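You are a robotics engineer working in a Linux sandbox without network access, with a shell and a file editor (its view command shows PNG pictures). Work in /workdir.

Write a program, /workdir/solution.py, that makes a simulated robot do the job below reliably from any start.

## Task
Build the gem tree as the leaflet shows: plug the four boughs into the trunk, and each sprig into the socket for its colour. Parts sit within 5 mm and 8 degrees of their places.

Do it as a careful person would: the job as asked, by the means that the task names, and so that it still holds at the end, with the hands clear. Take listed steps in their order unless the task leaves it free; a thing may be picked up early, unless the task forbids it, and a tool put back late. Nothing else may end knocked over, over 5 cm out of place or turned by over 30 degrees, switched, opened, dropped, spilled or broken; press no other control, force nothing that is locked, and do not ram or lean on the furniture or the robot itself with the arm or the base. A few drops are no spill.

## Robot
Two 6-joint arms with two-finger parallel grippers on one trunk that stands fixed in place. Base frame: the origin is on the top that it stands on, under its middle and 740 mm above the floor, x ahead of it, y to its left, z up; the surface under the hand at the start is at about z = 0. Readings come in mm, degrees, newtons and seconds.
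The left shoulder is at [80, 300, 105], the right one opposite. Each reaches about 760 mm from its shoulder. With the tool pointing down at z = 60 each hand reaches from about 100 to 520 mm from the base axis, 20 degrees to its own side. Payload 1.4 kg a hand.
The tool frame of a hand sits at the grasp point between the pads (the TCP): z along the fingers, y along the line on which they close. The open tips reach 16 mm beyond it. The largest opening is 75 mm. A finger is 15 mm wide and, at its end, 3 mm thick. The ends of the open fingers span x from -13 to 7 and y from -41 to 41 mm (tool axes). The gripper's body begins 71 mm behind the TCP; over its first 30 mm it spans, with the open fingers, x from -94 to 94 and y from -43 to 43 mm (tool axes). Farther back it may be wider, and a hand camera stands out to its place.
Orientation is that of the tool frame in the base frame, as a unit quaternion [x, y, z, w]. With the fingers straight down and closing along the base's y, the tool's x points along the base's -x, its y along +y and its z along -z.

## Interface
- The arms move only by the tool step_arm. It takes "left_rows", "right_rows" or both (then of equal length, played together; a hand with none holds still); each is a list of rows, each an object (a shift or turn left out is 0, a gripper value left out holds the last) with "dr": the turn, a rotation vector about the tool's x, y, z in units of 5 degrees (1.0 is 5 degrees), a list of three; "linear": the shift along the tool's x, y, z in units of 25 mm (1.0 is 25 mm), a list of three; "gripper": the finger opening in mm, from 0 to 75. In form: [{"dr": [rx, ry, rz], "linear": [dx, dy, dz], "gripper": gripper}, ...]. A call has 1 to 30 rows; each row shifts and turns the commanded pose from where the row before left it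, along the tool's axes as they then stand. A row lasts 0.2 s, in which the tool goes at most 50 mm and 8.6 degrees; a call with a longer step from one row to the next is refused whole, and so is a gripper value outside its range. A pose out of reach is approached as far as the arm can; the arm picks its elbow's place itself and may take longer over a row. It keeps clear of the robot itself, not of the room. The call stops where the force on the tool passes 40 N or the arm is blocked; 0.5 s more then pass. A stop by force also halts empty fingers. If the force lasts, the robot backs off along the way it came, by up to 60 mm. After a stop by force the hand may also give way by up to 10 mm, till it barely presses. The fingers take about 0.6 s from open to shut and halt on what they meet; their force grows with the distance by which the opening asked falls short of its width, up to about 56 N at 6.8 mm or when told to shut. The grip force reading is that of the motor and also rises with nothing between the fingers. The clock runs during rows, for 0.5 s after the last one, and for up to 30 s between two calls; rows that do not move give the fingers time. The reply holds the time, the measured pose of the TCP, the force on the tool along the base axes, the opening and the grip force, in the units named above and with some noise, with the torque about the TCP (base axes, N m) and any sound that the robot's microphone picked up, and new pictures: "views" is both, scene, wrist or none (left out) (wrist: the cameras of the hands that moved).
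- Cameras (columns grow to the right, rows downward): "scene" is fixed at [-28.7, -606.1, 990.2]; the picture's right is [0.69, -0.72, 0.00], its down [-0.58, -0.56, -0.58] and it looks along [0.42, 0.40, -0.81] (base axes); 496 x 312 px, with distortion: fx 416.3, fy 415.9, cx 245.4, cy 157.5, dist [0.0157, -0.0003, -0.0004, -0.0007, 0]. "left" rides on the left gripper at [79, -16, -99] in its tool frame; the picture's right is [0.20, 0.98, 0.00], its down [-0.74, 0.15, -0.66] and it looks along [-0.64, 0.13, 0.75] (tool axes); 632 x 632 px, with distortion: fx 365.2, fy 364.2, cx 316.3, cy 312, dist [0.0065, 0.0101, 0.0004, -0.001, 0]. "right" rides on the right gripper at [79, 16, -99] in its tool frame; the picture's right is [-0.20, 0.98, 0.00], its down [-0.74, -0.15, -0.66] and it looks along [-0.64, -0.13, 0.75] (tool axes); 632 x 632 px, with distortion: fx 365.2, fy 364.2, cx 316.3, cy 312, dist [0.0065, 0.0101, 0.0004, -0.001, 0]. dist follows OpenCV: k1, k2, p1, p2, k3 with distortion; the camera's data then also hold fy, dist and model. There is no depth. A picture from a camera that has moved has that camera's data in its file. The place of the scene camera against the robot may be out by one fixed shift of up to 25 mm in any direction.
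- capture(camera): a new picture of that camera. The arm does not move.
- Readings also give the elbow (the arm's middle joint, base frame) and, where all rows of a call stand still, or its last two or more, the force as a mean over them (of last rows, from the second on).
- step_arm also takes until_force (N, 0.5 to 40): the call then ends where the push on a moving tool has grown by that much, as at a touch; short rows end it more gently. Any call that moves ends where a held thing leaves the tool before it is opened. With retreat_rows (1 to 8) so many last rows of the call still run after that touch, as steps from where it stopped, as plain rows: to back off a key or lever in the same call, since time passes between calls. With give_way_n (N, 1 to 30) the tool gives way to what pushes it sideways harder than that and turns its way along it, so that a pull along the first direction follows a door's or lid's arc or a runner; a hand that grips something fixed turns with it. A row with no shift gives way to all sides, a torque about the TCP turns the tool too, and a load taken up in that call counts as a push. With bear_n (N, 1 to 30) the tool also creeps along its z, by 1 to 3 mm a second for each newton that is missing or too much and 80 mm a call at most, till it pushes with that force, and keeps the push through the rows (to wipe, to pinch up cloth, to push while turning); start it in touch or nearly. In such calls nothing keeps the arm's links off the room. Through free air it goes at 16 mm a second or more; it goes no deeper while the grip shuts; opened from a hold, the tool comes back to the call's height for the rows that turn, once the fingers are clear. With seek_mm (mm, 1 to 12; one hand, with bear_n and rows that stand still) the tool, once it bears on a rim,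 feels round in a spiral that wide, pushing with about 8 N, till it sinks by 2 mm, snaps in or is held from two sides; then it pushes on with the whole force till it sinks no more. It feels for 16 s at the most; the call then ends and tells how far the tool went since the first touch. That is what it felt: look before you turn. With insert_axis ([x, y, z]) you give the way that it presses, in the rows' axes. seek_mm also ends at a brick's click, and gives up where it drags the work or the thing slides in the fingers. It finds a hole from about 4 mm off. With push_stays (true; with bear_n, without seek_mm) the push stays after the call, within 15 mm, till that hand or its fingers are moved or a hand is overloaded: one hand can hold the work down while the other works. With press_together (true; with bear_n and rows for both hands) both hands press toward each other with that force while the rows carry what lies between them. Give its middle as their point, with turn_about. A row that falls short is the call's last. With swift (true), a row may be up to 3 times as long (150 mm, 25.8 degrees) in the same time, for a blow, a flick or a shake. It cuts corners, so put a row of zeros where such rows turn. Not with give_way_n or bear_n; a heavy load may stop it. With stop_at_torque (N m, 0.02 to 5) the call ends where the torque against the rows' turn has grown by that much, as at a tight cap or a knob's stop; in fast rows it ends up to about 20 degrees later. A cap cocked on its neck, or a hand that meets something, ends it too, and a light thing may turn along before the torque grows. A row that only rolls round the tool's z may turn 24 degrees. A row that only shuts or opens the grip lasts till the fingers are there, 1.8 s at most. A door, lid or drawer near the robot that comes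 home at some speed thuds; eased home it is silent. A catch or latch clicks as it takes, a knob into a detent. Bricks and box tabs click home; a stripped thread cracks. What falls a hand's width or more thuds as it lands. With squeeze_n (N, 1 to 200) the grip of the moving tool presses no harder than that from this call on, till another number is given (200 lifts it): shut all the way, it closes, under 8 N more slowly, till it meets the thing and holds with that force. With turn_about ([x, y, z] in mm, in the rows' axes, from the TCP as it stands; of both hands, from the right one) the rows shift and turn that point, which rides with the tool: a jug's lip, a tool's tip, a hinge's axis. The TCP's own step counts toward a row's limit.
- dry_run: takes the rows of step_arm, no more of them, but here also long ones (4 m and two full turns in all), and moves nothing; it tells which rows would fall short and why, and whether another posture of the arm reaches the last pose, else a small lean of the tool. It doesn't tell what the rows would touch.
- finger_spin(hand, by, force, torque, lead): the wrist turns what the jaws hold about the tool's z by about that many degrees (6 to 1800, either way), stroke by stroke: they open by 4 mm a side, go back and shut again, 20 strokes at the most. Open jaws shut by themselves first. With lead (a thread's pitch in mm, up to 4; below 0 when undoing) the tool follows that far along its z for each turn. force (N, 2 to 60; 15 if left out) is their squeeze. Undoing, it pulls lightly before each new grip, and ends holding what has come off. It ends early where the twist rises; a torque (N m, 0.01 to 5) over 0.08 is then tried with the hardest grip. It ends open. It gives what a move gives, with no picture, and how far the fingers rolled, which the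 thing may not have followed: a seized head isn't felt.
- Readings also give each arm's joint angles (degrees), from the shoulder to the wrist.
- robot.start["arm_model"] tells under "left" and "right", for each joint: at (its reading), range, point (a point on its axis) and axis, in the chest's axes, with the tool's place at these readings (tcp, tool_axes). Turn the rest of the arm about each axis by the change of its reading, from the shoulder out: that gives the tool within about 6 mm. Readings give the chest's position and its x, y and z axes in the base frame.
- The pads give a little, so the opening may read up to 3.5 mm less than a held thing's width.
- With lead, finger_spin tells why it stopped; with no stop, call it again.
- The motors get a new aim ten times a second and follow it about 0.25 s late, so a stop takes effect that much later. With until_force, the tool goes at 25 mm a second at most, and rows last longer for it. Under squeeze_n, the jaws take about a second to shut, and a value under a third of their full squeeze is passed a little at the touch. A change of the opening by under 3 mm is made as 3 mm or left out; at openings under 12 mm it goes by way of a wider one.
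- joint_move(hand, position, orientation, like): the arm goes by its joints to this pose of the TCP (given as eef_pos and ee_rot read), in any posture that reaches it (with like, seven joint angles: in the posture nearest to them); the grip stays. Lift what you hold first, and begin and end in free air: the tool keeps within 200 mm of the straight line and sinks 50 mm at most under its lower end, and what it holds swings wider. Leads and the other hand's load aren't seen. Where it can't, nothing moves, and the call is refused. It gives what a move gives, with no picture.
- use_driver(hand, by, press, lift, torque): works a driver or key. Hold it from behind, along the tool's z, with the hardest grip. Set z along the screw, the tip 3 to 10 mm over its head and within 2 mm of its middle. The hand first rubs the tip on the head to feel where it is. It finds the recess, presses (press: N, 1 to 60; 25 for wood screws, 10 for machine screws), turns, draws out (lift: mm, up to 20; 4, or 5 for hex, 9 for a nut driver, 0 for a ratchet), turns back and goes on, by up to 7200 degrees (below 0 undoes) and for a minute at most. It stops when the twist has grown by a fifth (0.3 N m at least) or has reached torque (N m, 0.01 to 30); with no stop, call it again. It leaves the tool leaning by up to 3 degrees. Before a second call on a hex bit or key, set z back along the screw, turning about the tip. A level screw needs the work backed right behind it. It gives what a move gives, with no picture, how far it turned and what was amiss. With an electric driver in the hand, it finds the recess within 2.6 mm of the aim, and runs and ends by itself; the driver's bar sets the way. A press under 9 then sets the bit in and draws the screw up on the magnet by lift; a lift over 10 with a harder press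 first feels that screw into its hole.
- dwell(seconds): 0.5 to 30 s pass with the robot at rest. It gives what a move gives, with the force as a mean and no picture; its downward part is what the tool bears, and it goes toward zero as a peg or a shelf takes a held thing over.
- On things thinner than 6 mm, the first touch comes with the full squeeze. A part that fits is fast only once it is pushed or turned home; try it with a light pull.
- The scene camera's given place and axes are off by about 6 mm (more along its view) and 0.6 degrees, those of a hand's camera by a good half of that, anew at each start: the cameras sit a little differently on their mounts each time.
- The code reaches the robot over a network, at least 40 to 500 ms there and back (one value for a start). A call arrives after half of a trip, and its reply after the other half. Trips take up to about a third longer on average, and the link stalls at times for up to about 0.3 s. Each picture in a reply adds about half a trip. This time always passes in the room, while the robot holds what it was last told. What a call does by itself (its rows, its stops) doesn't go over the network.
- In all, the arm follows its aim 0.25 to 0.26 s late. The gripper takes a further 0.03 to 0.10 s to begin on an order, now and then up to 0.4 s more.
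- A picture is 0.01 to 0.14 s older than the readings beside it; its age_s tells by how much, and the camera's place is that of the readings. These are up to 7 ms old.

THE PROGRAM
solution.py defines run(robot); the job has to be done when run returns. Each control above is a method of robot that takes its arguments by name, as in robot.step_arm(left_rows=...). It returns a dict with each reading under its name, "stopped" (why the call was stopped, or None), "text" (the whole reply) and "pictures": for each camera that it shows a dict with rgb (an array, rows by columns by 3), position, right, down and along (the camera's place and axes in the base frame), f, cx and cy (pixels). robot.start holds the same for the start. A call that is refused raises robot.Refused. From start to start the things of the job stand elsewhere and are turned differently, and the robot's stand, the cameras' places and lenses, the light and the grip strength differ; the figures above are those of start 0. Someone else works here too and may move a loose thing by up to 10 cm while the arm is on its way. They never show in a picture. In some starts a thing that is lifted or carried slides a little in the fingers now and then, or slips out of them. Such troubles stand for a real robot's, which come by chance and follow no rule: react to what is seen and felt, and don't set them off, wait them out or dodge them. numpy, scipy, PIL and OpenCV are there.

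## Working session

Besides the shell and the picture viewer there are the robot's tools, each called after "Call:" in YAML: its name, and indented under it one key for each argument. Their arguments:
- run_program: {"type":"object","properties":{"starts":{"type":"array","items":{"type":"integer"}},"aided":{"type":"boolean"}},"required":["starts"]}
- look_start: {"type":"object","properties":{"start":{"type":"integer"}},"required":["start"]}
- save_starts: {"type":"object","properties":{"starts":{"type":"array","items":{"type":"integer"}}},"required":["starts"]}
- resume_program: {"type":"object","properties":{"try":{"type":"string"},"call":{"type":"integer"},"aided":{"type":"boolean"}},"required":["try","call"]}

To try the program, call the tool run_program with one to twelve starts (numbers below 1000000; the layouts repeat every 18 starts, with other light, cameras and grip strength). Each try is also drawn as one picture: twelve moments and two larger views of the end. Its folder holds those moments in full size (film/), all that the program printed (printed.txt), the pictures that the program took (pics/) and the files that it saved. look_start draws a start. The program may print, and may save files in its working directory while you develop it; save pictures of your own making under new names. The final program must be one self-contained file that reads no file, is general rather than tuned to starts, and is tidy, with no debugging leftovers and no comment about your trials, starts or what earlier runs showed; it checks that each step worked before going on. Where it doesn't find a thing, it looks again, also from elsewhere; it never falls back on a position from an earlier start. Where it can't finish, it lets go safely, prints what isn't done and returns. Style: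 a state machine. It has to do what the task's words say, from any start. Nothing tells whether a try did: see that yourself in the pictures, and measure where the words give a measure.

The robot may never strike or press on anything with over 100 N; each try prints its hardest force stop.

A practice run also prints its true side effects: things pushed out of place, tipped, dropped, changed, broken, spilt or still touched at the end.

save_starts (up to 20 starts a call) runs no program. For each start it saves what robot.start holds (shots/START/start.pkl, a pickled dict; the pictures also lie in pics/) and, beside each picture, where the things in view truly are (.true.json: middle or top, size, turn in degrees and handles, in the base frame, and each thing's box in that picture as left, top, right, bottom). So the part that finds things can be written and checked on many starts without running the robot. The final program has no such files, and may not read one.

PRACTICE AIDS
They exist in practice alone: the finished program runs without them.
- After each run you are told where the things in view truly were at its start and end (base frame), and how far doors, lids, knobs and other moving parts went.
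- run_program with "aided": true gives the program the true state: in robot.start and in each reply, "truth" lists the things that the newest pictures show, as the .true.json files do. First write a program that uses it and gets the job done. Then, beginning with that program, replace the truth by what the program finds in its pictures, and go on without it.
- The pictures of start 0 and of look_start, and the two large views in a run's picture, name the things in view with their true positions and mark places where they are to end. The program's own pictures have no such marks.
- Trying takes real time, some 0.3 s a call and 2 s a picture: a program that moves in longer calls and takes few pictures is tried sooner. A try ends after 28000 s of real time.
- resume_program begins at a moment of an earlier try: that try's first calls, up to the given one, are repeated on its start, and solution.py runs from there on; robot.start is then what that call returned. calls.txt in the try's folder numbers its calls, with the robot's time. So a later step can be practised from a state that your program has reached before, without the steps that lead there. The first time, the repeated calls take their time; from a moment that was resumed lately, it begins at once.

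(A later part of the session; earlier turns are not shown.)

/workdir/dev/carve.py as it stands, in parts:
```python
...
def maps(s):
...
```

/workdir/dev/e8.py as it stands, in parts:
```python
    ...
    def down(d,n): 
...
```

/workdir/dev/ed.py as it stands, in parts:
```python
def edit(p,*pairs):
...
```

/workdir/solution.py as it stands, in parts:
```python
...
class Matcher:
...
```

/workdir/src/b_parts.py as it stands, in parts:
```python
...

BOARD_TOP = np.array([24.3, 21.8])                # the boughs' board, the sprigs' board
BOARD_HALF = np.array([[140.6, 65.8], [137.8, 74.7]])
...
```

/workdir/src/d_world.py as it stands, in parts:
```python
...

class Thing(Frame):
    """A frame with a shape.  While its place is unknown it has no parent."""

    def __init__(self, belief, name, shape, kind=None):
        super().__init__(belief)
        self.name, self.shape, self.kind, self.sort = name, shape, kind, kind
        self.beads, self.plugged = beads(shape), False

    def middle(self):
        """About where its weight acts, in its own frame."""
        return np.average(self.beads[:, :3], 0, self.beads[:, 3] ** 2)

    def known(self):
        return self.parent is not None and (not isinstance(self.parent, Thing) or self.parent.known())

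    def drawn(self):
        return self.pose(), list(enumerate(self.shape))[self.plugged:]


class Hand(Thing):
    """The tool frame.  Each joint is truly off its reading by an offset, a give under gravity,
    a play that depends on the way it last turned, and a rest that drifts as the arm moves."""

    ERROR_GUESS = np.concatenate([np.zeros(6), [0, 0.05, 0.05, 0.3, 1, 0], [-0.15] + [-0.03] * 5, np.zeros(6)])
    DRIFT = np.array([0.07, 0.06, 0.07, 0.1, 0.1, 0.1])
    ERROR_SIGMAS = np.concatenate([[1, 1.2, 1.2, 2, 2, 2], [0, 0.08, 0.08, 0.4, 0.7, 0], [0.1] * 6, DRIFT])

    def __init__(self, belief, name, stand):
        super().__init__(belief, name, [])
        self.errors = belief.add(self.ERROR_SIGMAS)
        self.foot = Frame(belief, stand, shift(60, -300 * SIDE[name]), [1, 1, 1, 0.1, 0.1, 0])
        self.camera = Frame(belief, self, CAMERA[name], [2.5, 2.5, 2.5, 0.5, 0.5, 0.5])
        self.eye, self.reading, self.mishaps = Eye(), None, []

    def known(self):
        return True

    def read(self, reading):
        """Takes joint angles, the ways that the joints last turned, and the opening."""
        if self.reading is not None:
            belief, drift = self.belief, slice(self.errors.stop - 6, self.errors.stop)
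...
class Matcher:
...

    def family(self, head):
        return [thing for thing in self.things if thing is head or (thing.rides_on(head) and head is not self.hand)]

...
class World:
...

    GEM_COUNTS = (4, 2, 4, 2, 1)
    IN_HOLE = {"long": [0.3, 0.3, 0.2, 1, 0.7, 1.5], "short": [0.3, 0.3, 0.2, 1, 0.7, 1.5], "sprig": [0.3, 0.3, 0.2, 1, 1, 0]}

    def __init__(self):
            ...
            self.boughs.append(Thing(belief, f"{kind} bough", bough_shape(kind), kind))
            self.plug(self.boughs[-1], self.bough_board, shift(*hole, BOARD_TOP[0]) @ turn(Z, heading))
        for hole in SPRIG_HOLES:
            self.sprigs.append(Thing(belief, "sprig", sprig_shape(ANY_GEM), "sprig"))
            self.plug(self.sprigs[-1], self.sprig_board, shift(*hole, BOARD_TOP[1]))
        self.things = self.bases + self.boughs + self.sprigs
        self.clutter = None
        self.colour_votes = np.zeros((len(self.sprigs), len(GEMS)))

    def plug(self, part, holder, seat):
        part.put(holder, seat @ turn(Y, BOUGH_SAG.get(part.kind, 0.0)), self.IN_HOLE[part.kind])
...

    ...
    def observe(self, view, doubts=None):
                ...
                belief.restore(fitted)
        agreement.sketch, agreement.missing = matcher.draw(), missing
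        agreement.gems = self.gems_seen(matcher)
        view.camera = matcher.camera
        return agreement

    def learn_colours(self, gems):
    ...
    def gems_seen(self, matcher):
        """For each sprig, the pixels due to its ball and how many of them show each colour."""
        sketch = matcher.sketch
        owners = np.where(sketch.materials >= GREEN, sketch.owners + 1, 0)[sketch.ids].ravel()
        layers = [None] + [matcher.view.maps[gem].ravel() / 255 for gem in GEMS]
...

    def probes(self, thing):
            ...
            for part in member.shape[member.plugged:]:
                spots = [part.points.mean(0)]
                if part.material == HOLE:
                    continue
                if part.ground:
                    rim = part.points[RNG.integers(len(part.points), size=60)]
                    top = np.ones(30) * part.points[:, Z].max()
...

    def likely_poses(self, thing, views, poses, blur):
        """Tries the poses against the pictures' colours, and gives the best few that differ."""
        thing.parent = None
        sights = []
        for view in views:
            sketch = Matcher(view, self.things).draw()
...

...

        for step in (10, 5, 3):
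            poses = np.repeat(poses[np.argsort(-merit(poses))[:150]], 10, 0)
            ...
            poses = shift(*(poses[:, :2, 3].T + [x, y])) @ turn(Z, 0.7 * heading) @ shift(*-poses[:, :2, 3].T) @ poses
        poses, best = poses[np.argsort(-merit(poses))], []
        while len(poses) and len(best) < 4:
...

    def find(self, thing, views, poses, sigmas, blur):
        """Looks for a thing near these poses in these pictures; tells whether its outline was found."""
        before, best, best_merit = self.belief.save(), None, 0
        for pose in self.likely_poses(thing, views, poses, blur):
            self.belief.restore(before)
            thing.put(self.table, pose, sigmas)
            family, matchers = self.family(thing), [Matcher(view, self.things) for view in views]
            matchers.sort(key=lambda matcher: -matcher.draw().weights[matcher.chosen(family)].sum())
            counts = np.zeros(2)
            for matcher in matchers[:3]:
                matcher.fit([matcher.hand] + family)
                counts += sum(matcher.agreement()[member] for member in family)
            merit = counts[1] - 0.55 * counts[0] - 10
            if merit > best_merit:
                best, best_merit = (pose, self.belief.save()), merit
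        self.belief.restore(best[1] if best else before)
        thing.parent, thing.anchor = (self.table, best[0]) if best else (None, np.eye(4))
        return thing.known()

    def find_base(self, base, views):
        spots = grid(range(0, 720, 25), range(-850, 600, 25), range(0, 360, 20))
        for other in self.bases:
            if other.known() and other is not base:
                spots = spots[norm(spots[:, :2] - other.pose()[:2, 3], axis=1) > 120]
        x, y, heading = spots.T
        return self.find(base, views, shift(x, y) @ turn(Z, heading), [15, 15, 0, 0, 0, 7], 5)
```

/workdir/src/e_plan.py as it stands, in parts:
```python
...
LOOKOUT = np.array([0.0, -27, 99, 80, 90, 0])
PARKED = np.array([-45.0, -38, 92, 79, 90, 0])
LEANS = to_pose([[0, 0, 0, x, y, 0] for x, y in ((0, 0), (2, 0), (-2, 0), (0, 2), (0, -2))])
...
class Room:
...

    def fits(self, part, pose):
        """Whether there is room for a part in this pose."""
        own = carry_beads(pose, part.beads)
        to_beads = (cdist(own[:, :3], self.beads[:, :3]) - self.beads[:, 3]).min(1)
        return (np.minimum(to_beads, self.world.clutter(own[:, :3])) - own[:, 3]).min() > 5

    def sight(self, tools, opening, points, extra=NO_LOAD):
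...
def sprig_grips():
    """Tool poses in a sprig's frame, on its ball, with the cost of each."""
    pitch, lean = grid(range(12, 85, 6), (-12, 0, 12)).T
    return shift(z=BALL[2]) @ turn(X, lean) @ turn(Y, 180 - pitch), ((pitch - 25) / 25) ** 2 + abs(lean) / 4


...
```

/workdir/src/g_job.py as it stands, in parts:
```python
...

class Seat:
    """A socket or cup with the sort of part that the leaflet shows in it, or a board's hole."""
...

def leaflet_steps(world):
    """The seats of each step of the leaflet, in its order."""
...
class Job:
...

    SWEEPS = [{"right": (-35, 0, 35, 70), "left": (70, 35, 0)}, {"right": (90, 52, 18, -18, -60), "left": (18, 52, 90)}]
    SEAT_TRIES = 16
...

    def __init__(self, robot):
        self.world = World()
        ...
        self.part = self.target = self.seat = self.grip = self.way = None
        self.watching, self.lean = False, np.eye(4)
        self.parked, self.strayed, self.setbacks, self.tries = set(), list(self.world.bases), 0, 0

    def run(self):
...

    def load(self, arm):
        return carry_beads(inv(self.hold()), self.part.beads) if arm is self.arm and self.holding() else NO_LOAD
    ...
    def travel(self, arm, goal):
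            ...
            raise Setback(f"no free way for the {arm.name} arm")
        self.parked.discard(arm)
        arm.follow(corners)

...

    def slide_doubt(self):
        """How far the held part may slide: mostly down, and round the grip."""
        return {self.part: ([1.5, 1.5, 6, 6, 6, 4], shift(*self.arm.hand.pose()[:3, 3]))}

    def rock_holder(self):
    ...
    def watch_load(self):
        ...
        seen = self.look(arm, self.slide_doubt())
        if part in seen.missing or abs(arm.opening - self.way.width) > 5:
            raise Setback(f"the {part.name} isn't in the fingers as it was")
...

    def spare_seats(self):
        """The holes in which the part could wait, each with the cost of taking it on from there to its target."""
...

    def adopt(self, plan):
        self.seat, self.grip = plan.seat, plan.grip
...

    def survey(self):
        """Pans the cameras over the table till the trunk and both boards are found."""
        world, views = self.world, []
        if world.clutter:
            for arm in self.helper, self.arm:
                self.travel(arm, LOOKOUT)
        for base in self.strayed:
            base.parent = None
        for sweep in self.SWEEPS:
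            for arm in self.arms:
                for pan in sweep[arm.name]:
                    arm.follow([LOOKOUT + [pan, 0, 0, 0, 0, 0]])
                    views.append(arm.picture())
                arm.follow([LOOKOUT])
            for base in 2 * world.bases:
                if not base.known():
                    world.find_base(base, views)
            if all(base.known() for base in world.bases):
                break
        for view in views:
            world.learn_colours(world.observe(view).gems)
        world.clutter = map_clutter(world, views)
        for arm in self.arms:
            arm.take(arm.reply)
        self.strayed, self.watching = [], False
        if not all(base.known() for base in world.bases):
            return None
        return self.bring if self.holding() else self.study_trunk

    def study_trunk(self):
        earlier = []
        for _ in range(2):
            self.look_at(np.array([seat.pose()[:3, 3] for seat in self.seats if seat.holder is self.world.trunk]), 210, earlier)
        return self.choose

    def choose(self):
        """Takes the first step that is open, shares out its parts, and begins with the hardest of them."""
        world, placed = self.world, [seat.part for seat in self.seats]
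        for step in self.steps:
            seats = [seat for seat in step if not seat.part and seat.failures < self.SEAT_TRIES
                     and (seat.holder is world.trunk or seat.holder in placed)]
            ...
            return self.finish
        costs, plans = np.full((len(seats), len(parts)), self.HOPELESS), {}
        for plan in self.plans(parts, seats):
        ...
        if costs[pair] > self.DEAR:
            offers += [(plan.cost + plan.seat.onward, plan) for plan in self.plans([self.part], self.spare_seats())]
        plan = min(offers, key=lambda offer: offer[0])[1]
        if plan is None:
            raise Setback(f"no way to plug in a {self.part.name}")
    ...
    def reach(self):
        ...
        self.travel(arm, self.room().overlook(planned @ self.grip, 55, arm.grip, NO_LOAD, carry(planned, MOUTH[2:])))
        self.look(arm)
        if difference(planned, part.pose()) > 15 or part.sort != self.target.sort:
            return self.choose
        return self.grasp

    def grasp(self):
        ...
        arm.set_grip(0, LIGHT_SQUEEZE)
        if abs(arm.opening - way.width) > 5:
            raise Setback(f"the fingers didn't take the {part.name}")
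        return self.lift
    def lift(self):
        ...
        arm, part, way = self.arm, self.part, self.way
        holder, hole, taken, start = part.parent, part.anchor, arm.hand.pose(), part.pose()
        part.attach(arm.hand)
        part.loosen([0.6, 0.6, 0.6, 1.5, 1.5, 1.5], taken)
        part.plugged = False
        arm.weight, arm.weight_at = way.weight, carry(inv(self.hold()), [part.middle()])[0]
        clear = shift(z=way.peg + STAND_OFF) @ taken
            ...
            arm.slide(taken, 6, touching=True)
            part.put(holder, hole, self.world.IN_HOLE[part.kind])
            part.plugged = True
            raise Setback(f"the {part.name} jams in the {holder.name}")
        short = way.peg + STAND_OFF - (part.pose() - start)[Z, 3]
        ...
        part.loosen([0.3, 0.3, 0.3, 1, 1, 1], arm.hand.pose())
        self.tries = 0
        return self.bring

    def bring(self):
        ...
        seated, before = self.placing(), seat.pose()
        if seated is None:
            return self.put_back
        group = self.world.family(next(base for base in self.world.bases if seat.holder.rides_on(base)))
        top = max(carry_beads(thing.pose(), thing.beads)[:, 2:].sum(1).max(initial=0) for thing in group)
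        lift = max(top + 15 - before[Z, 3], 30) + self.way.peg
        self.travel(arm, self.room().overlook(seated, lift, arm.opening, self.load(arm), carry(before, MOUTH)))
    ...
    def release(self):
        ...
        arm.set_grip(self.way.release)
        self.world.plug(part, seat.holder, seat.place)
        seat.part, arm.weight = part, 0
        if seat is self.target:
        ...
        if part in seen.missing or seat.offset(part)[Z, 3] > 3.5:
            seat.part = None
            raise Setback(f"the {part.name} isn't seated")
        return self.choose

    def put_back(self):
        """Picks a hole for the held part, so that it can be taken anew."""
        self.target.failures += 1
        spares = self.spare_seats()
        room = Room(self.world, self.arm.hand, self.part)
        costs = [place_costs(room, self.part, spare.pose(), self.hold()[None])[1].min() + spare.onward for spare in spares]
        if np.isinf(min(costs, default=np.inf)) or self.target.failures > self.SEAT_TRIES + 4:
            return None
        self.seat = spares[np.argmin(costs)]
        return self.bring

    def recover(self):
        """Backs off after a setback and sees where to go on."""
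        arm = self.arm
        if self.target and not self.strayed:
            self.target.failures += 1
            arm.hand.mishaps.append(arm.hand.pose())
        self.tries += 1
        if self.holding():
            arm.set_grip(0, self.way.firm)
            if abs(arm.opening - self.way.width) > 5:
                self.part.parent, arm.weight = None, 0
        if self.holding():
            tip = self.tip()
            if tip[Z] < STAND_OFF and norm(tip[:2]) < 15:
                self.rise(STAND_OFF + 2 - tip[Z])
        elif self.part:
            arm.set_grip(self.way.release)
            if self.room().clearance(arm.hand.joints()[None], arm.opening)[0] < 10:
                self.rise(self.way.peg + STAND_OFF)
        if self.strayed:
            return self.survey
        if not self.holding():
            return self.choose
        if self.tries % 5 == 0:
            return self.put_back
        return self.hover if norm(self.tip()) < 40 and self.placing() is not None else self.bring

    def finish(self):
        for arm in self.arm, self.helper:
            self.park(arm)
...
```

```bash
cd /workdir/dev && cat > /tmp/q.py <<'EOF'
from lib import *
import re
print(tool_pose('right',LOOKOUT).round(2), tool_pose('right',PARKED)[:3,3])
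for st in ('reach','grasp','release'):
  S=[]
  for f in glob.glob('/workdir/runs/0[12][08]_start*/log.txt'):
    s=''
    for l in open(f):
        if not l.startswith(' '): s=l.split()[0]
        m=re.search(r' part (\S+)/(\d+)',l)
        if m and s==st: S.append((float(m[1]),int(m[2])))
  S=np.array(S);print(st,len(S),S[np.argsort(S[:,0])[:8]].tolist(),np.percentile(S[:,1],[0,5,25,50]))
import scipy;print(scipy.__version__)
EOF
PYTHONPATH=. python3 /tmp/q.py; grep -n -m12 -E 'survey|study|pic' ../runs/017_start42/log.txt | cut -c1-150; cat simplan.py
```

```text
1:survey t=4 real=3 right open 75.0
2:   pic 1r all 0.92/467
3:   pic 2r all 0.92/299
4:   pic 3r all 0.89/104
5:   pic 4r all 0.92/111
6:   pic 5l all 0.77/115
7:   pic 6l all 0.77/92
8:   pic 7l all 0.00/0
9:study_trunk t=30 real=208 right open 75.0
10:   pic 8r all 0.96/383
11:   pic 9r all 0.91/456
14:   pic 10r all 0.93/436 part 0.91/219 off [-29.8 -27.9 -64.1   8.   -1.4  -3.5]
from lib import *
from layouts import L
from col import COL
def place(W,s):
    tr,b,sp=L[s];Z6=np.zeros(6);t=tr[0]
    W.trunk.put(W.table,shift(*t['centre'][:2])@turn(Z,t['yaw']),Z6)
    l=[x for x in b if 'long' in x['name']][0];yaw=l['yaw']+90;R=turn(Z,yaw)[:2,:2]
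    ls=np.array([x['centre'][:2] for x in b if 'long' in x['name']]);ss=np.array([x['centre'][:2] for x in b if 'short' in x['name']])
    c=ls.mean(0)+R@[40.9,0] if len(ls)==2 else ss.mean(0)-R@[40.9,0]
    W.bough_board.put(W.table,shift(*c)@turn(Z,yaw),Z6)
    y=[x for x in sp if 'yellow' in x['name']][0];W.sprig_board.put(W.table,shift(*y['centre'][:2])@turn(Z,y['yaw']+90),Z6)
    for p,ij in zip(W.sprigs,SPRIG_HOLES): p.sort=COL[tuple(np.rint(ij/60).astype(int))];p.name=GEMS[p.sort]+' sprig'
    F=Field((-150,-1000,0),(900,800,380),12);C=F.cells;x0=max(t['centre'][0]+105,y['centre'][0]+165)
    solid=(abs(C[...,1]-t['centre'][1]-130)<210)&(C[...,0]>x0)&(C[...,2]<np.minimum(60+1.8*(C[...,0]-x0),300))
    solid|=(abs(C[...,1]-y['centre'][1]-220)<85)&(abs(C[...,0]-370)<100)&(C[...,2]<100)
    W.clutter=F.fill(solid)
def reply(name,q,o): return {f'{name}_joint angles':np.insert(q,2,0),f'{name}_eef_pos':tool_pose(name,q)[:3,3],f'{name}_opening':o,f'{name}_force':[0,0,0],'stopped':None}
class Rob:
    def __init__(s):
        s.start={'arm_model':{n:{'at':np.insert(LOOKOUT,2,0)} for n in SIDE}}
        for n in SIDE: s.start.update(reply(n,LOOKOUT,75))
J=[]
def send(self,aims,look=False,**o):
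    self.aim=aims[-1];self.take(reply(self.name,aims[-1].copy(),self.grip or J[-1].way.width))
Arm.send=send;Arm.FRICTION=np.zeros(6);Arm.SOFTNESS=np.zeros(6);Arm.learn_lag=lambda *a:None
def pic(self):
    v=View.__new__(View);v.focal=np.array([365.,365]);v.centre=np.array([316.,316]);v.size=np.array([632,632]);v.hand,v.reading=self.hand,self.hand.reading;return v
Arm.picture=pic
def obs(self,view,doubts=None):
    m=Matcher(view,self.things);sk=m.draw();d=np.bincount(sk.owner,sk.weights,len(m.things));a=Agreement(zip(m.things,np.c_[d,d]));a.missing=[];a.gems={};return a
World.observe=obs;World.learn_colours=lambda *a:None;Job.tip_doubt=lambda s:0
OUT=[]
_pp=plan_picks
def plan_picks(*a,**k):
    for p in _pp(*a,**k): PL.append(p);yield p
PL=[];import lib;lib.plan_picks=plan_picks
_r=Job.reach
def reach(self):
    c=[p.cost for p in PL if p.grip is self.grip][0];PL.clear();OUT.append(f' {self.arm.name[0]}{c:.0f}'+('T' if self.part.kind!='sprig' and self.grip[0,3]>70 else '')+('' if self.seat.sort else 'S'));return _r(self)
Job.reach=reach
_h=Job.post_helper
def ph(self,*p): _h(self,*p);OUT.append(f'({LC[0]:.0f})')
Job.post_helper=ph
_g=Job.goal;Job.goal=lambda s,h:_g(s,max(h,0))
_pl=plan_look;LC=[0]
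def pl(*a): r=_pl(*a);LC[0]=r[0];return r
lib.plan_look=pl;lib.print=lambda *a:OUT.append(' {'+a[0][:60]+'}') if 'built' not in a[0] else 0
def sim(s):
    j=Job(Rob());J.append(j);place(j.world,s);j.strayed=[];j.raise_hands=j.study_trunk;j.SETBACKS=4;OUT.clear();t0=time.time();j.run();print(s,''.join(OUT),round(time.time()-t0),flush=True)
if __name__=='__main__':
    for s in sys.argv[1:]: sim(int(s))Traceback (most recent call last):
  File "/tmp/q.py", line 1, in <module>
    from lib import *
  File "/workdir/dev/lib.py", line 2, in <module>
    for _f in sorted(glob.glob('/workdir/src/[a-z]_*.py')): exec(compile(open(_f).read(),_f,'exec'),globals())
                                                            ~~~~^^^^^^^^^^^^^^^^^^^^^^^^^^^^^^^^^^^^^^^^^^^^^^
  File "/workdir/src/a_base.py", line 11, in <module>
    import cv2
ModuleNotFoundError: No module named 'cv2'
```

```bash
cd /workdir/dev && cp /tmp/q.py q.py && python3 q.py
```

```text
[[  -0.88    0.      0.47  248.58]
 [   0.      1.      0.   -300.  ]
 [  -0.47    0.     -0.88  240.17]
 [   0.      0.      0.      1.  ]] [ 177.48 -417.48  309.52]
reach 228 [[0.47, 22.0], [0.56, 17.0], [0.59, 19.0], [0.6, 20.0], [0.66, 20.0], [0.73, 19.0], [0.75, 16.0], [0.76, 26.0]] [16. 18. 21. 25.]
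grasp 228 [[0.0, 0.0], [0.24, 0.0], [0.7, 26.0], [0.72, 31.0], [0.73, 14.0], [0.73, 14.0], [0.75, 27.0], [0.76, 26.0]] [ 0. 26. 27. 29.]
release 226 [[0.0, 0.0], [0.43, 9.0], [0.54, 8.0], [0.56, 17.0], [0.59, 8.0], [0.62, 8.0], [0.63, 10.0], [0.66, 15.0]] [ 0.  9. 15. 17.]
1.16.1
```

```bash
cd /workdir && rm -rf /tmp/src_c6 && cp -r src /tmp/src_c6 && cp solution.py /tmp/solution_c6_dev.py && cd dev && cat > q.py <<'EOF'
from lib import *
for q in ([0,-27,99,80,90,0],[0,-20,80,84,90,0],[0,-15,72,84,90,0],[0,-10,70,84,90,0],[0,-25,82,84,90,0],[0,-5,64,84,90,0],[0,-38,92,79,90,0]):
    T=tool_pose('right',np.array(q,float));C=T@CAMERA['right'];print(q,T[[0,2],3],'cam',C[[0,2],3],np.degrees(np.arcsin(C[2,2])).round())
S=[]
for r in ('20:67','20:70','20:73','18:57','18:62','20:81'):
    for n in range(8,150,5):
        W,v,p,s=moment(r,n);m=Matcher(v,W.things);m.draw()
        for t,c in W.gems_seen(m).items():
            if c[0]>200: S.append((c[1+t.sort-GREEN]/c[0],c[1:].max()/c[0],c[0],t.sort,t is p,n,int(r[3:])))
S=np.array(S);print(len(S));print(S[np.argsort(S[:,0])[:14]]);P=S[S[:,4]>0];print(P[np.argsort(P[:,0])[:6]])
EOF
python3 q.py
```

```text
[0, -27, 99, 80, 90, 0] [248.58 240.17] cam [131.88 291.38] -21.0
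[0, -20, 80, 84, 90, 0] [277.53 307.27] cam [154.84 341.74] -13.0
[0, -15, 72, 84, 90, 0] [301.5  329.32] cam [177.17 357.32] -10.0
[0, -10, 70, 84, 90, 0] [321.98 319.18] cam [199.29 353.65] -13.0
[0, -25, 82, 84, 90, 0] [258.26 313.58] cam [133.93 341.58] -10.0
[0, -5, 64, 84, 90, 0] [345.57 327.22] cam [222.3  359.54] -12.0
[0, -38, 92, 79, 90, 0] [226.14 309.52] cam [ 99.13 319.94] -3.0
798
[[   0.      0.25  410.      6.      0.    118.     62.  ]
 [   0.01    0.01  291.      8.      0.     98.     57.  ]
 [   0.05    0.05  372.      8.      0.    138.     57.  ]
 [   0.08    0.08 1300.      8.      1.    133.     73.  ]
 [   0.09    0.19  669.      9.      0.    113.     62.  ]
 [   0.09    0.12  201.      9.      0.     98.     73.  ]
 [   0.09    0.09 1902.      8.      1.    138.     70.  ]
 [   0.1     0.1   284.      8.      0.     68.     62.  ]
 [   0.11    0.11  416.      8.      0.     98.     57.  ]
 [   0.12    0.34  791.      8.      0.    138.     62.  ]
 [   0.12    0.12  439.      8.      0.     68.     62.  ]
 [   0.16    0.23  207.      8.      0.     98.     62.  ]
 [   0.17    0.17  355.      6.      0.    113.     70.  ]
 [   0.19    0.22 1011.      9.      0.     93.     57.  ]]
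[[   0.08    0.08 1300.      8.      1.    133.     73.  ]
 [   0.09    0.09 1902.      8.      1.    138.     70.  ]
 [   0.29    0.29 1604.      8.      1.    143.     81.  ]
 [   0.4     0.4  1143.      6.      1.     93.     70.  ]
 [   0.45    0.45 5995.      8.      1.    113.     67.  ]
 [   0.45    0.45 6011.      8.      1.    108.     67.  ]]
```

```bash
cd /workdir/dev && cat > q.py <<'EOF'
from lib import *
ims=[]
for r,n in (('20:73',133),('20:70',138),('20:67',113),('18:57',98)):
    W,v,p,s=moment(r,n);ims.append(cv2.resize(v.rgb[::-1,::-1,::-1],(480,480)));ims.append(cv2.resize(np.dstack([v.maps[COPPER]//2,v.maps[ORANGE],v.maps[RED]])[::-1,::-1],(480,480)))
sheet(ims,4)
EOF
python3 q.py
```

```text
(no output)
```

View /workdir/v/a.png

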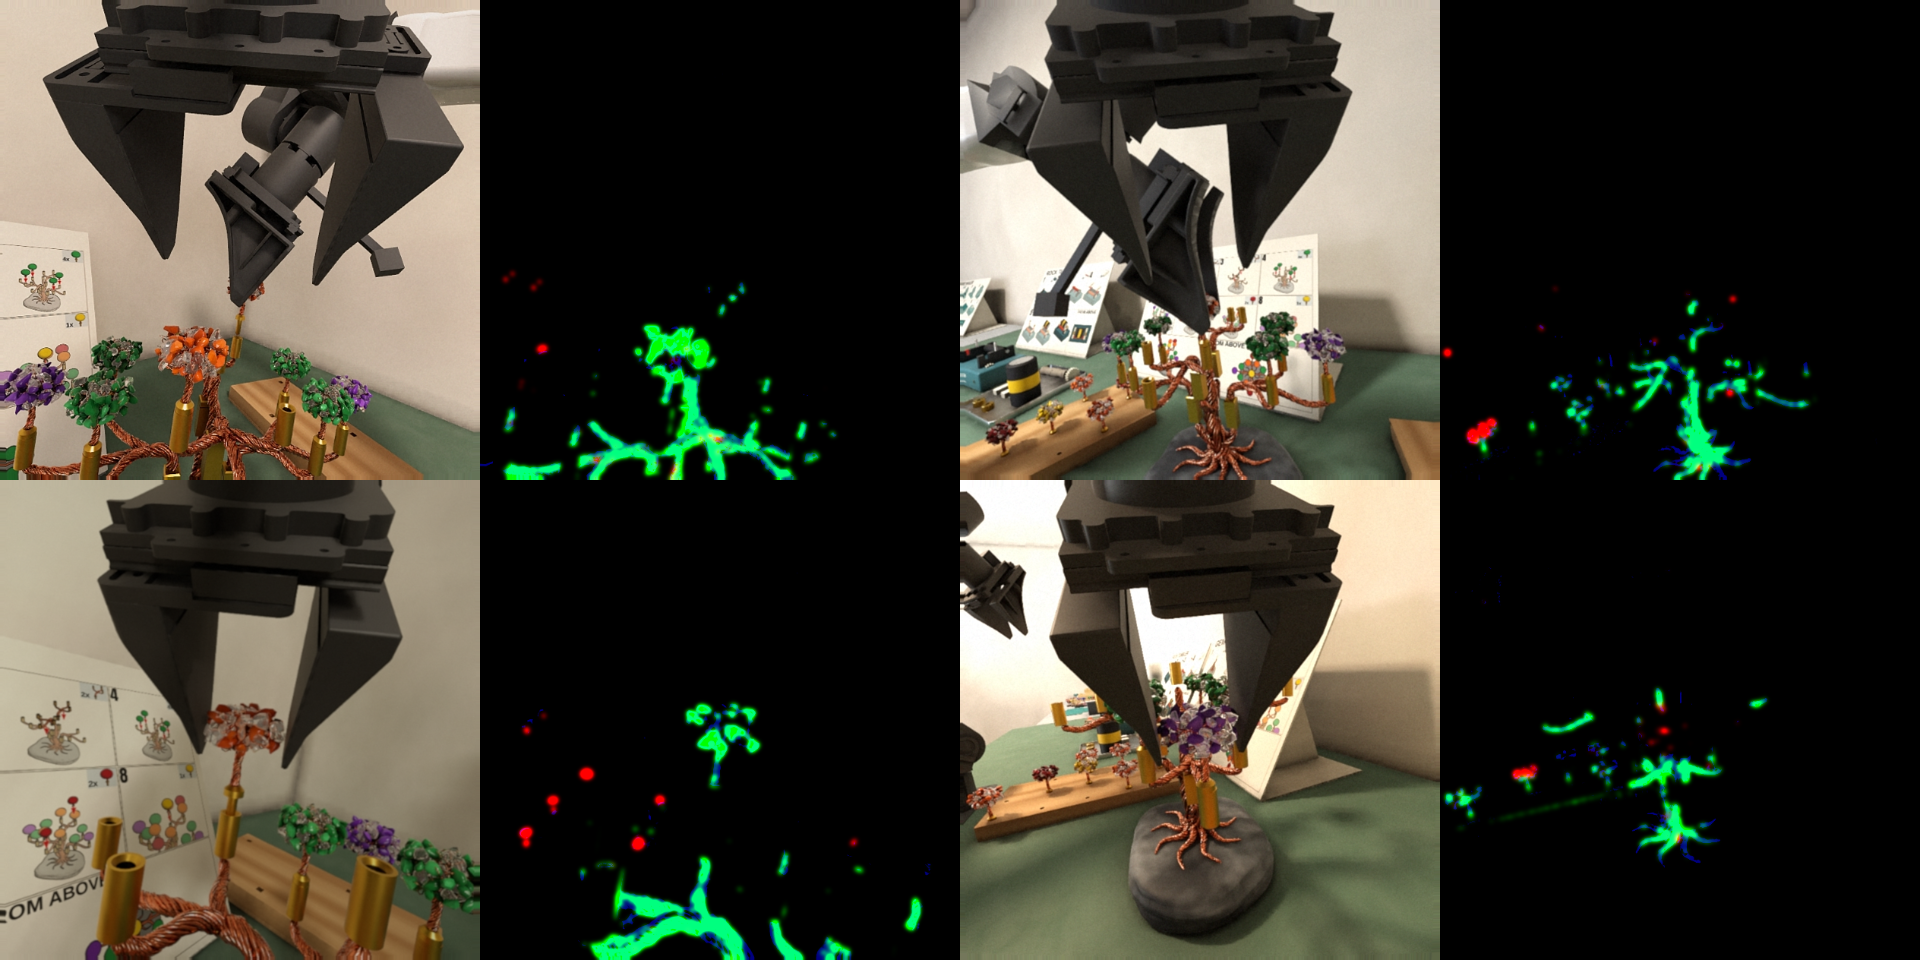

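```bash
cd /workdir && cat > /tmp/e5.py <<'EOF'
import sys;sys.path.insert(0,'/workdir/dev')
from ed import edit
edit('src/d_world.py',
# Thing
(('class Thing(Frame):','class Hand(Thing):'),'''class Thing(Frame):
    """A frame with a shape.  While its place is unknown it has no parent, and its pose is a guess."""

    def __init__(self, belief, name, shape, kind=None):
        super().__init__(belief)
        self.name, self.shape, self.kind, self.sort = name, shape, kind, kind
        self.beads, self.plugged, self.home, self.searched = beads(shape), False, None, []

    def middle(self):
        """About where its weight acts, in its own frame."""
        return np.average(self.beads[:, :3], 0, self.beads[:, 3] ** 2)

    def known(self):
        return self.parent is not None and (not isinstance(self.parent, Thing) or self.parent.known())

    def forget(self, guess=None):
        self.put(None, self.pose() if guess is None else guess, np.zeros(6))
        self.plugged = False

    def drawn(self):
        return self.pose(), list(enumerate(self.shape))[self.plugged:]

    def strewn(self, low, high, count, tilts=(0, 180)):
        """Random poses in which it touches the table, with its middle between two corners."""
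        heading, cosine, spin = RNG.uniform([0, np.cos(np.radians(tilts[1])), 0], [360, np.cos(np.radians(tilts[0])), 360], (2000, 3)).T
        poses = turn(Z, heading) @ turn(X, np.degrees(np.arccos(cosine))) @ turn(Z, spin) @ shift(*-self.middle())
        spheres = carry_beads(poses, self.beads)
        poses = shift(z=(spheres[..., 3] - spheres[..., Z]).max(1)) @ poses
        return shift(*RNG.uniform(low, high, (count, 2)).T) @ RNG.choice(poses, count)


class Seat:
    """A socket or cup with the sort of part that the leaflet shows in it, a board's hole, or a place on the table."""

    def __init__(self, holder, place, sort=None):
        self.holder, self.place, self.sort = holder, place, sort
        self.part, self.failures, self.onward = None, 0, 0

    def pose(self):
        return self.holder.pose() @ self.place

    def offset(self, part):
        return inv(self.pose()) @ part.pose()


'''),
('''            self.plug(self.boughs[-1], self.bough_board, shift(*hole, BOARD_TOP[0]) @ turn(Z, heading))''',
 '''            self.plug(self.boughs[-1], Seat(self.bough_board, shift(*hole, BOARD_TOP[0]) @ turn(Z, heading)))'''),
('''            self.plug(self.sprigs[-1], self.sprig_board, shift(*hole, BOARD_TOP[1]))''',
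 '''            self.plug(self.sprigs[-1], Seat(self.sprig_board, shift(*hole, BOARD_TOP[1])))'''),
('''        self.things = self.bases + self.boughs + self.sprigs
''','''        self.parts = self.boughs + self.sprigs
        self.things = self.bases + self.parts
'''),
(('    def plug(self, part','    def family(self, head):\n        return [thing for thing in self.things if thing.rides_on'),'''    def plug(self, part, seat):
        part.put(seat.holder, seat.place @ turn(Y, BOUGH_SAG.get(part.kind, 0.0)), self.IN_HOLE[part.kind])
        part.plugged, part.home = True, seat

'''),
('''        agreement.sketch, agreement.missing = matcher.draw(), missing
        agreement.gems = self.gems_seen(matcher)
        view.camera = matcher.camera
        return agreement
''','''        agreement.view, agreement.gems = view, self.gems_seen(matcher)
        faded = [sprig for sprig, (due, *colours) in agreement.gems.items() if due > 1000 and max(colours) < 0.15 * due]
        agreement.missing = missing + faded
        return agreement
'''),
('''        sketch = matcher.sketch
        owners = np.where''','''        sketch = matcher.draw()
        owners = np.where'''),
('''                spots = [part.points.mean(0)]
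                if part.material == HOLE:
                    continue
                if part.ground:
''','''                spots = beads([part])[:, :3]
                if part.ground and part.material != HOLE:
'''),
('''    def likely_poses(self, thing, views, poses, blur):
        """Tries the poses against the pictures' colours, and gives the best few that differ."""
        thing.parent = None
        sights = []
''','''    def likely_poses(self, thing, views, poses, sigmas, blur):
        """Tries the poses of an unknown thing against the pictures' colours, and gives the best few that differ."""
        sights = []
'''),
(('        for step in (10, 5, 3):','        poses, best = poses[np.argsort'),'''        for step in (10, 7, 5, 3, 2):
            poses = np.repeat(poses[np.argsort(-merit(poses))[:200]], 10, 0)
            middles = shift(*carry(poses, [points.mean(0)])[:, 0].T)
            jitter = to_pose(RNG.normal(0, np.multiply(sigmas, step / sigmas[0]), (len(poses), 6)))
            poses = middles @ jitter @ inv(middles) @ poses
'''),
(('    def find(self, thing',None),'''    def find(self, thing, views, poses, sigmas, blur):
        """Looks for an unknown thing near these poses in these pictures; tells whether its outline was found."""
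        before, best_merit = self.belief.save(), 0
        best = None, thing.anchor, before
        for pose in self.likely_poses(thing, views, poses, sigmas, blur):
            self.belief.restore(before)
            thing.put(self.table, pose, sigmas)
            family, matchers = self.family(thing), [Matcher(view, self.things) for view in views]
            matchers.sort(key=lambda matcher: -matcher.draw().weights[matcher.chosen(family)].sum())
            due, there = 0, 0
            for matcher in matchers[:3]:
                matcher.fit([matcher.hand] + family)
                agreement = matcher.agreement()
                due, there = sum(agreement[member] for member in family) + [due, there]
            merit = there - 0.55 * due - 10
            if merit > best_merit:
                best, best_merit = (self.table, pose, self.belief.save()), merit
        thing.parent, thing.anchor, belief = best
        self.belief.restore(belief)
        return thing.known()

    def find_base(self, base, views):
        spots = grid(*(range(low, high, 25) for low, high in zip(*TABLE_CORNERS)), range(0, 360, 20))
        for other in self.bases:
            if other.known():
                spots = spots[norm(spots[:, :2] - other.pose()[:2, 3], axis=1) > 120]
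        x, y, heading = spots.T
        return self.find(base, views, shift(x, y) @ turn(Z, heading), [15, 15, 0, 0, 0, 8], 5)

    def fallen_poses(self, part, low, high):
        return shift(z=RNG.choice([0, BOARD_TOP.mean()], 100000)) @ part.strewn(low, high, 100000)

    def find_part(self, part, views):
        """Looks for a part round where it is guessed to lie."""
        spot = carry(part.pose(), [part.middle()])[0, :2]
        return self.find(part, views, self.fallen_poses(part, spot - 130, spot + 130), self.FALLEN, 3)

    def guess_part(self, part, views):
        """Makes a new guess, from all over the table, at where a part lies."""
        poses = self.likely_poses(part, views, self.fallen_poses(part, *TABLE_CORNERS), self.FALLEN, 5)
        part.forget(max(poses, key=lambda pose: min(cdist(part.searched, [pose[:2, 3]]).min(), 80)))
'''),
('''    GEM_COUNTS = (4, 2, 4, 2, 1)
''','''    GEM_COUNTS = (4, 2, 4, 2, 1)
    FALLEN = [4, 4, 4, 8, 8, 8]
'''))
edit('src/b_parts.py',
('''BOARD_TOP = np.array''','''TABLE_CORNERS = np.array([[-50, -850], [720, 600]])  # of the stretch that is searched
BOARD_TOP = np.array'''))
edit('src/e_plan.py',
('''PARKED = ''','''HIGH_LOOKOUT = np.array([0.0, -25, 80, 84, 90, 0])
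PARKED = '''),
('''    def fits(self, part, pose):
        """Whether there is room for a part in this pose."""
        own = carry_beads(pose, part.beads)
        to_beads = (cdist(own[:, :3], self.beads[:, :3]) - self.beads[:, 3]).min(1)
        return (np.minimum(to_beads, self.world.clutter(own[:, :3])) - own[:, 3]).min() > 5
''','''    def gap_round(self, part, seat):
        """How much room a part would have in a seat."""
        own = carry_beads(seat.pose(), part.beads)
        gaps = [(cdist(own[:, :3], self.beads[:, :3]) - self.beads[:, 3]).min(1), self.world.clutter(own[:, :3])]
        gaps += [ground_gaps(ground, own[:, :3]) for ground in self.grounds if ground is not seat.holder]
        return np.min(gaps - own[:, 3])
'''),
('''    pitch, lean = grid(range(12, 85, 6), (-12, 0, 12)).T
''','''    pitch, lean = np.vstack([grid(range(12, 85, 6), (-12, 0, 12)), grid(range(140, 171, 10), [0])]).T
'''),
('''    """Tool poses in a sprig's frame, on its ball, with the cost of each."""''','''    """Tool poses in a sprig's frame, on its ball, with the cost of each.  The last ones take it upside down."""'''))
edit('src/g_job.py',
(('class Seat:','def leaflet_steps'),''),
(('    SWEEPS = [','    def __init__(self, robot):'),'''    PANS = [{"right": (-35, 0, 35, 70), "left": (70, 35, 0)},
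            {"right": (-60, -18, 18, 52, 85), "left": (85, 52, 18, -18)}]
    SEAT_TRIES = 20
    SEARCHES = 6
    SETBACKS = 100
    DEAR = 17
    HOPELESS = 1000.0

'''),
('''        self.parked, self.strayed, self.setbacks, self.tries = set(), list(self.world.bases), 0, 0
''','''        self.parked, self.strayed, self.setbacks, self.tries = set(), [], 0, 0
'''),
('''        self.watching, self.lean = False, np.eye(4)
''','''        self.watching, self.inspected, self.lean = False, False, np.eye(4)
'''),
('''    def load(self, arm):''','''    def in_fingers(self):
        return abs(self.arm.opening - self.way.width) < 5

    def lose_part(self):
        self.part.forget()
        self.arm.weight = 0

    def load(self, arm):'''),
('''        self.parked.discard(arm)
''','''        self.parked.discard(arm)
'''),
('''    def slide_doubt(self):
        """How far the held part may slide: mostly down, and round the grip."""
        return {self.part: ([1.5, 1.5, 6, 6, 6, 4], shift(*self.arm.hand.pose()[:3, 3]))}
''','''    def look_round(self, points, distance, count):
        earlier = []
        return [self.look_at(points, distance, earlier) for _ in range(count)]

    def sweep(self, lookout, pans):
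        """Pictures from both cameras, panned over the table."""
        views, self.watching = [], False
        if self.world.clutter:
            for arm in self.helper, self.arm:
                self.travel(arm, lookout)
        for arm in self.arms:
            for pan in pans[arm.name]:
                arm.follow([lookout + [pan, 0, 0, 0, 0, 0]])
                views.append(arm.picture())
            arm.follow([lookout])
        return views

    def back_to_now(self):
        """Matching older pictures leaves the hands as they were then."""
        for arm in self.arms:
            arm.take(arm.reply)

    def slide_doubt(self):
        """How far the held part may slide: mostly down, and round the grip."""
        sigmas = np.array([1.5, 1.5, 6, 6, 6, 4]) * min(1 + self.tries / 2, 3)
        return {self.part: (sigmas, shift(*self.arm.hand.pose()[:3, 3]))}

    def check_part(self):
        """Looks at the part that is to be taken."""
        part = self.part
        if part in self.look(self.arm, {part: ([1, 1, 5, 3, 3, 3] if part.plugged else self.world.FALLEN, None)}).missing:
            self.lose_part()
            raise Setback(f"the {part.name} isn't there")
'''),
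('''        if part in seen.missing or abs(arm.opening - self.way.width) > 5:''','''        if part in seen.missing or not self.in_fingers():'''),
(('    def spare_seats(self):','    def adopt('),'''    def spare_holes(self):
        """The holes in which the part could wait, each with the cost of taking it on from there to its target."""
        world, part = self.world, self.part
        if part.kind == "sprig":
            holes = [Seat(world.sprig_board, shift(*hole, BOARD_TOP[1])) for hole in SPRIG_HOLES]
        else:
            holes = [Seat(world.bough_board, shift(*hole, BOARD_TOP[0]) @ turn(Z, angle))
                     for hole in BOUGH_HOLES for angle in range(0, 360, 90)]
        room = Room(world, self.arm.hand, part)
        holes = [hole for hole in holes if hole.holder.known() and room.gap_round(part, hole) > 5]
        was, belief = (part.parent, part.anchor, part.plugged, part.home), world.belief.save()
        for hole in holes:
            world.plug(part, hole)
            hole.onward = min([plan.cost for plan in self.plans([part], [self.target])] + [self.HOPELESS])
        part.parent, part.anchor, part.plugged, part.home = was
        world.belief.restore(belief)
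        return holes

    def spare_places(self):
        """Free places where the part could lie on its side."""
        room = Room(self.world, self.arm.hand, self.part)
        places = [Seat(self.world.table, pose) for pose in self.part.strewn([150, -600], [520, 450], 1000, (40, 100))]
        return sorted(places, key=lambda place: -min(room.gap_round(self.part, place), 50))[:60]

    def first_open_step(self):
        """The seats of the first step that can go on, and the parts for them.  A stray part comes first."""
        world, placed = self.world, [seat.part for seat in self.seats]
        for step in self.steps:
            seats = [seat for seat in step if not seat.part and seat.failures < self.SEAT_TRIES
                     and (seat.holder is world.trunk or seat.holder in placed)]
            parts = [part for part in world.parts if part.sort == step[0].sort and part.known() and part not in placed]
            strays = [part for part in parts if not part.plugged or part.home.sort]
            if seats and parts:
                return seats, strays[:1] or parts
        return [], []

'''),
(('    def survey(self):','        costs, plans = np.full'),'''    def survey(self):
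        """Looks over the table till the trunk and both boards are found, and maps what else stands there."""
        world, views = self.world, []
        for lookout, pans in zip((HIGH_LOOKOUT if world.clutter else LOOKOUT, HIGH_LOOKOUT), self.PANS):
            views += self.sweep(lookout, pans)
            while self.strayed:
                self.strayed.pop().forget()
            for base in 2 * world.bases:
                if not base.known():
                    world.find_base(base, views)
            self.back_to_now()
            if all(base.known() for base in world.bases):
                break
        for view in views:
            world.learn_colours(world.observe(view).gems)
        world.clutter = map_clutter(world, views)
        self.back_to_now()
        for base in world.bases:
            if not base.known() and any(self.needs(base, seat) for seat in self.seats if not seat.part):
                base.searched.append(base.pose()[:2, 3])
                if len(base.searched) < 3:
                    self.strayed.append(base)
                    raise Setback(f"the {base.name} isn't to be seen")
        return self.bring if self.holding() else self.study_trunk

    def study_trunk(self):
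        if self.world.trunk.known():
            self.look_round(np.array([seat.pose()[:3, 3] for seat in self.seats if seat.holder is self.world.trunk]), 210, 2)
        return self.choose

    def choose(self):
        """Takes the first step that is open, shares out its parts, and begins with the hardest of them."""
        world = self.world
        if self.setbacks >= self.SETBACKS or not world.trunk.known():
            return self.finish
        for part in world.parts:
            if not part.parent and len(part.searched) < self.SEARCHES:
                self.part, self.way = part, HANDLING[part.kind]
                return self.search
        seats, parts = self.first_open_step()
        if not seats:
            return self.inspect
'''),
('''            offers += [(plan.cost + plan.seat.onward, plan) for plan in self.plans([self.part], self.spare_seats())]
        plan = min(offers, key=lambda offer: offer[0])[1]
''','''            offers += [(plan.cost + plan.seat.onward, plan) for plan in self.plans([self.part], self.spare_holes())]
        plan = min(offers, key=lambda offer: offer[0])[1]
        if plan is None and not self.part.plugged:
            plan = min(self.plans([self.part], self.spare_places()), key=lambda plan: plan.cost, default=None)
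'''),
('''        self.look(arm)
        if difference(planned, part.pose()) > 15 or part.sort != self.target.sort:
            return self.choose
''','''        self.check_part()
        if difference(planned, part.pose()) > 15 or part.sort != self.target.sort:
            raise Setback(f"the {part.name} isn't as it seemed from afar")
'''),
('''        self.look(arm)
        if difference(hovered''','''        self.check_part()
        if difference(hovered'''),
('''        if abs(arm.opening - way.width) > 5:
            raise''','''        if not self.in_fingers():
            raise'''),
('''        holder, hole, taken, start = part.parent, part.anchor, arm.hand.pose(), part.pose()
        part.attach(arm.hand)
        part.loosen([0.6, 0.6, 0.6, 1.5, 1.5, 1.5], taken)
        part.plugged = False
''','''        holder, taken, start = part.parent, arm.hand.pose(), part.pose()
        part.attach(arm.hand)
        part.loosen(np.repeat([0.6, 1.5] if part.plugged else [1.5, 5], 3), taken)
        part.plugged, self.tries = False, 0
'''),
('''            part.put(holder, hole, self.world.IN_HOLE[part.kind])
            part.plugged = True
''','''            self.world.plug(part, part.home)
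'''),
('''        self.tries = 0
        return self.bring
''','''        if not self.in_fingers():
            raise Setback(f"the {part.name} slipped out")
        return self.bring
'''),
('''        if seated is None:
            return self.put_back
''','''        if seated is None:
            return self.put_back
        if seat.holder is self.world.table:
            return self.lay_down
'''),
('''        self.world.plug(part, seat.holder, seat.place)
''','''        self.world.plug(part, seat)
'''),
('''            seat.part = None
            raise Setback(f"the {part.name} isn't seated")
''','''            seat.part = None
            if part in seen.missing:
                self.lose_part()
            raise Setback(f"the {part.name} isn't seated")
'''),
(('    def put_back(self):','    def finish(self):'),'''    def put_back(self):
        """Picks a hole for the held part, or else a place on the table, so that it can be taken anew."""
        room, hold = Room(self.world, self.arm.hand, self.part), self.hold()[None]
        for spares in [self.spare_holes] * (self.tries < 10) + [self.spare_places]:
            costs = {seat: place_costs(room, self.part, seat.pose(), hold)[1].min() + seat.onward for seat in spares()}
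            if np.isfinite(min(costs.values(), default=np.inf)):
                self.seat = min(costs, key=costs.get)
                self.target.failures += 1
                return self.bring
        raise Setback(f"there is no place for the {self.part.name}")

    def lay_down(self):
        arm, resting = self.arm, self.placing()
        self.travel(arm, self.room().raised(arm.hand.joints_for(resting), 25))
        arm.slide(resting, 5, touching=True)
        arm.set_grip(self.way.approach)
        self.lose_part()
        self.rise(self.way.peg + STAND_OFF)
        return self.choose

    def search(self):
        """Looks for a lost part: in the hole or seat that it was over, round about, and then all over the table."""
        world, part, guess = self.world, self.part, self.part.pose()
        part.searched.append(guess[:2, 3])
        for seat in part.home, self.seat:
            if seat.holder is not world.table and seat.part in (None, part) and norm(seat.offset(part)[:2, 3]) < 20:
                world.plug(part, seat)
                part.loosen([0.5, 0.5, 4, 3, 3, 2])
                looks = self.look_round(carry(seat.pose(), MOUTH[2:]), 170, 2)
                if all(part not in seen.missing and seen.share([part]) > 0.6 for seen in looks):
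                    return self.choose
                part.forget(guess)
        middle = carry(guess, [part.middle()])[0] * [1, 1, 0]
        looks = self.look_round(lathe([(50, 30)], middle, 8), 220, 3)
        if not world.find_part(part, [seen.view for seen in looks]):
            self.back_to_now()
            world.guess_part(part, self.sweep(HIGH_LOOKOUT, self.PANS[len(part.searched) % 2]))
        self.back_to_now()
        return self.choose

    def inspect(self):
        """Looks the tree over from several sides; a part that is no longer in its seat is sought again."""
        filled = [seat for seat in self.seats if seat.part]
        looks = self.look_round(np.array([seat.pose()[:3, 3] for seat in self.seats]), 280, 3)
        for seat in filled:
            if sum(seat.part in seen.missing for seen in looks) > 1:
                self.part, self.seat, self.target, seat.part = seat.part, seat, seat, None
                self.lose_part()
                raise Setback(f"the {self.part.name} has left its seat")
        return self.finish

    def recover(self):
        """Backs off after a setback and sees where to go on."""
        arm = self.arm
        self.tries += 1
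        if self.target and not self.strayed:
            self.target.failures += 1
            arm.hand.mishaps.append(arm.hand.pose())
        if self.holding():
            arm.set_grip(0, self.way.firm)
            if not self.in_fingers():
                self.lose_part()
        if self.holding():
            tip = self.tip()
            if tip[Z] < STAND_OFF and norm(tip[:2]) < 15:
                self.rise(STAND_OFF + 2 - tip[Z])
        elif self.part:
            arm.set_grip(max(self.way.release, arm.grip))
            if self.room().clearance(arm.hand.joints()[None], arm.opening)[0] < 10:
                self.rise(self.way.peg + STAND_OFF)
        if self.strayed or not self.world.clutter:
            return self.survey
        if not self.holding():
            return self.survey if self.tries % 8 == 0 else self.choose
        if self.tries % 5 == 0 or self.setbacks == self.SETBACKS:
            return self.put_back
        return self.hover if norm(self.tip()) < 40 and self.seat.holder is not self.world.table else self.bring

'''))
EOF
python3 /tmp/e5.py && grep -n "spare_seats\|\.fits(\|needs\|inspected\|agreement.sketch\|\.sketch\b" src/*.py dev/log.py | head -20
```

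```text
src/d_world.py:219:        self.sketch = Sketch(self.view, self.camera, [thing.drawn() for thing in self.things])
src/d_world.py:220:        return self.sketch
src/d_world.py:224:        return np.isin(self.sketch.owner, [k for k, thing in enumerate(self.things) if thing in things])
src/d_world.py:250:        sketch, view = self.sketch, self.view
src/d_world.py:285:        sketch, size = self.sketch, len(self.belief.state)
src/d_world.py:308:        sketch = self.sketch
src/g_job.py:43:        self.watching, self.inspected, self.lean = False, False, np.eye(4)
src/g_job.py:305:            if not base.known() and any(self.needs(base, seat) for seat in self.seats if not seat.part):
```

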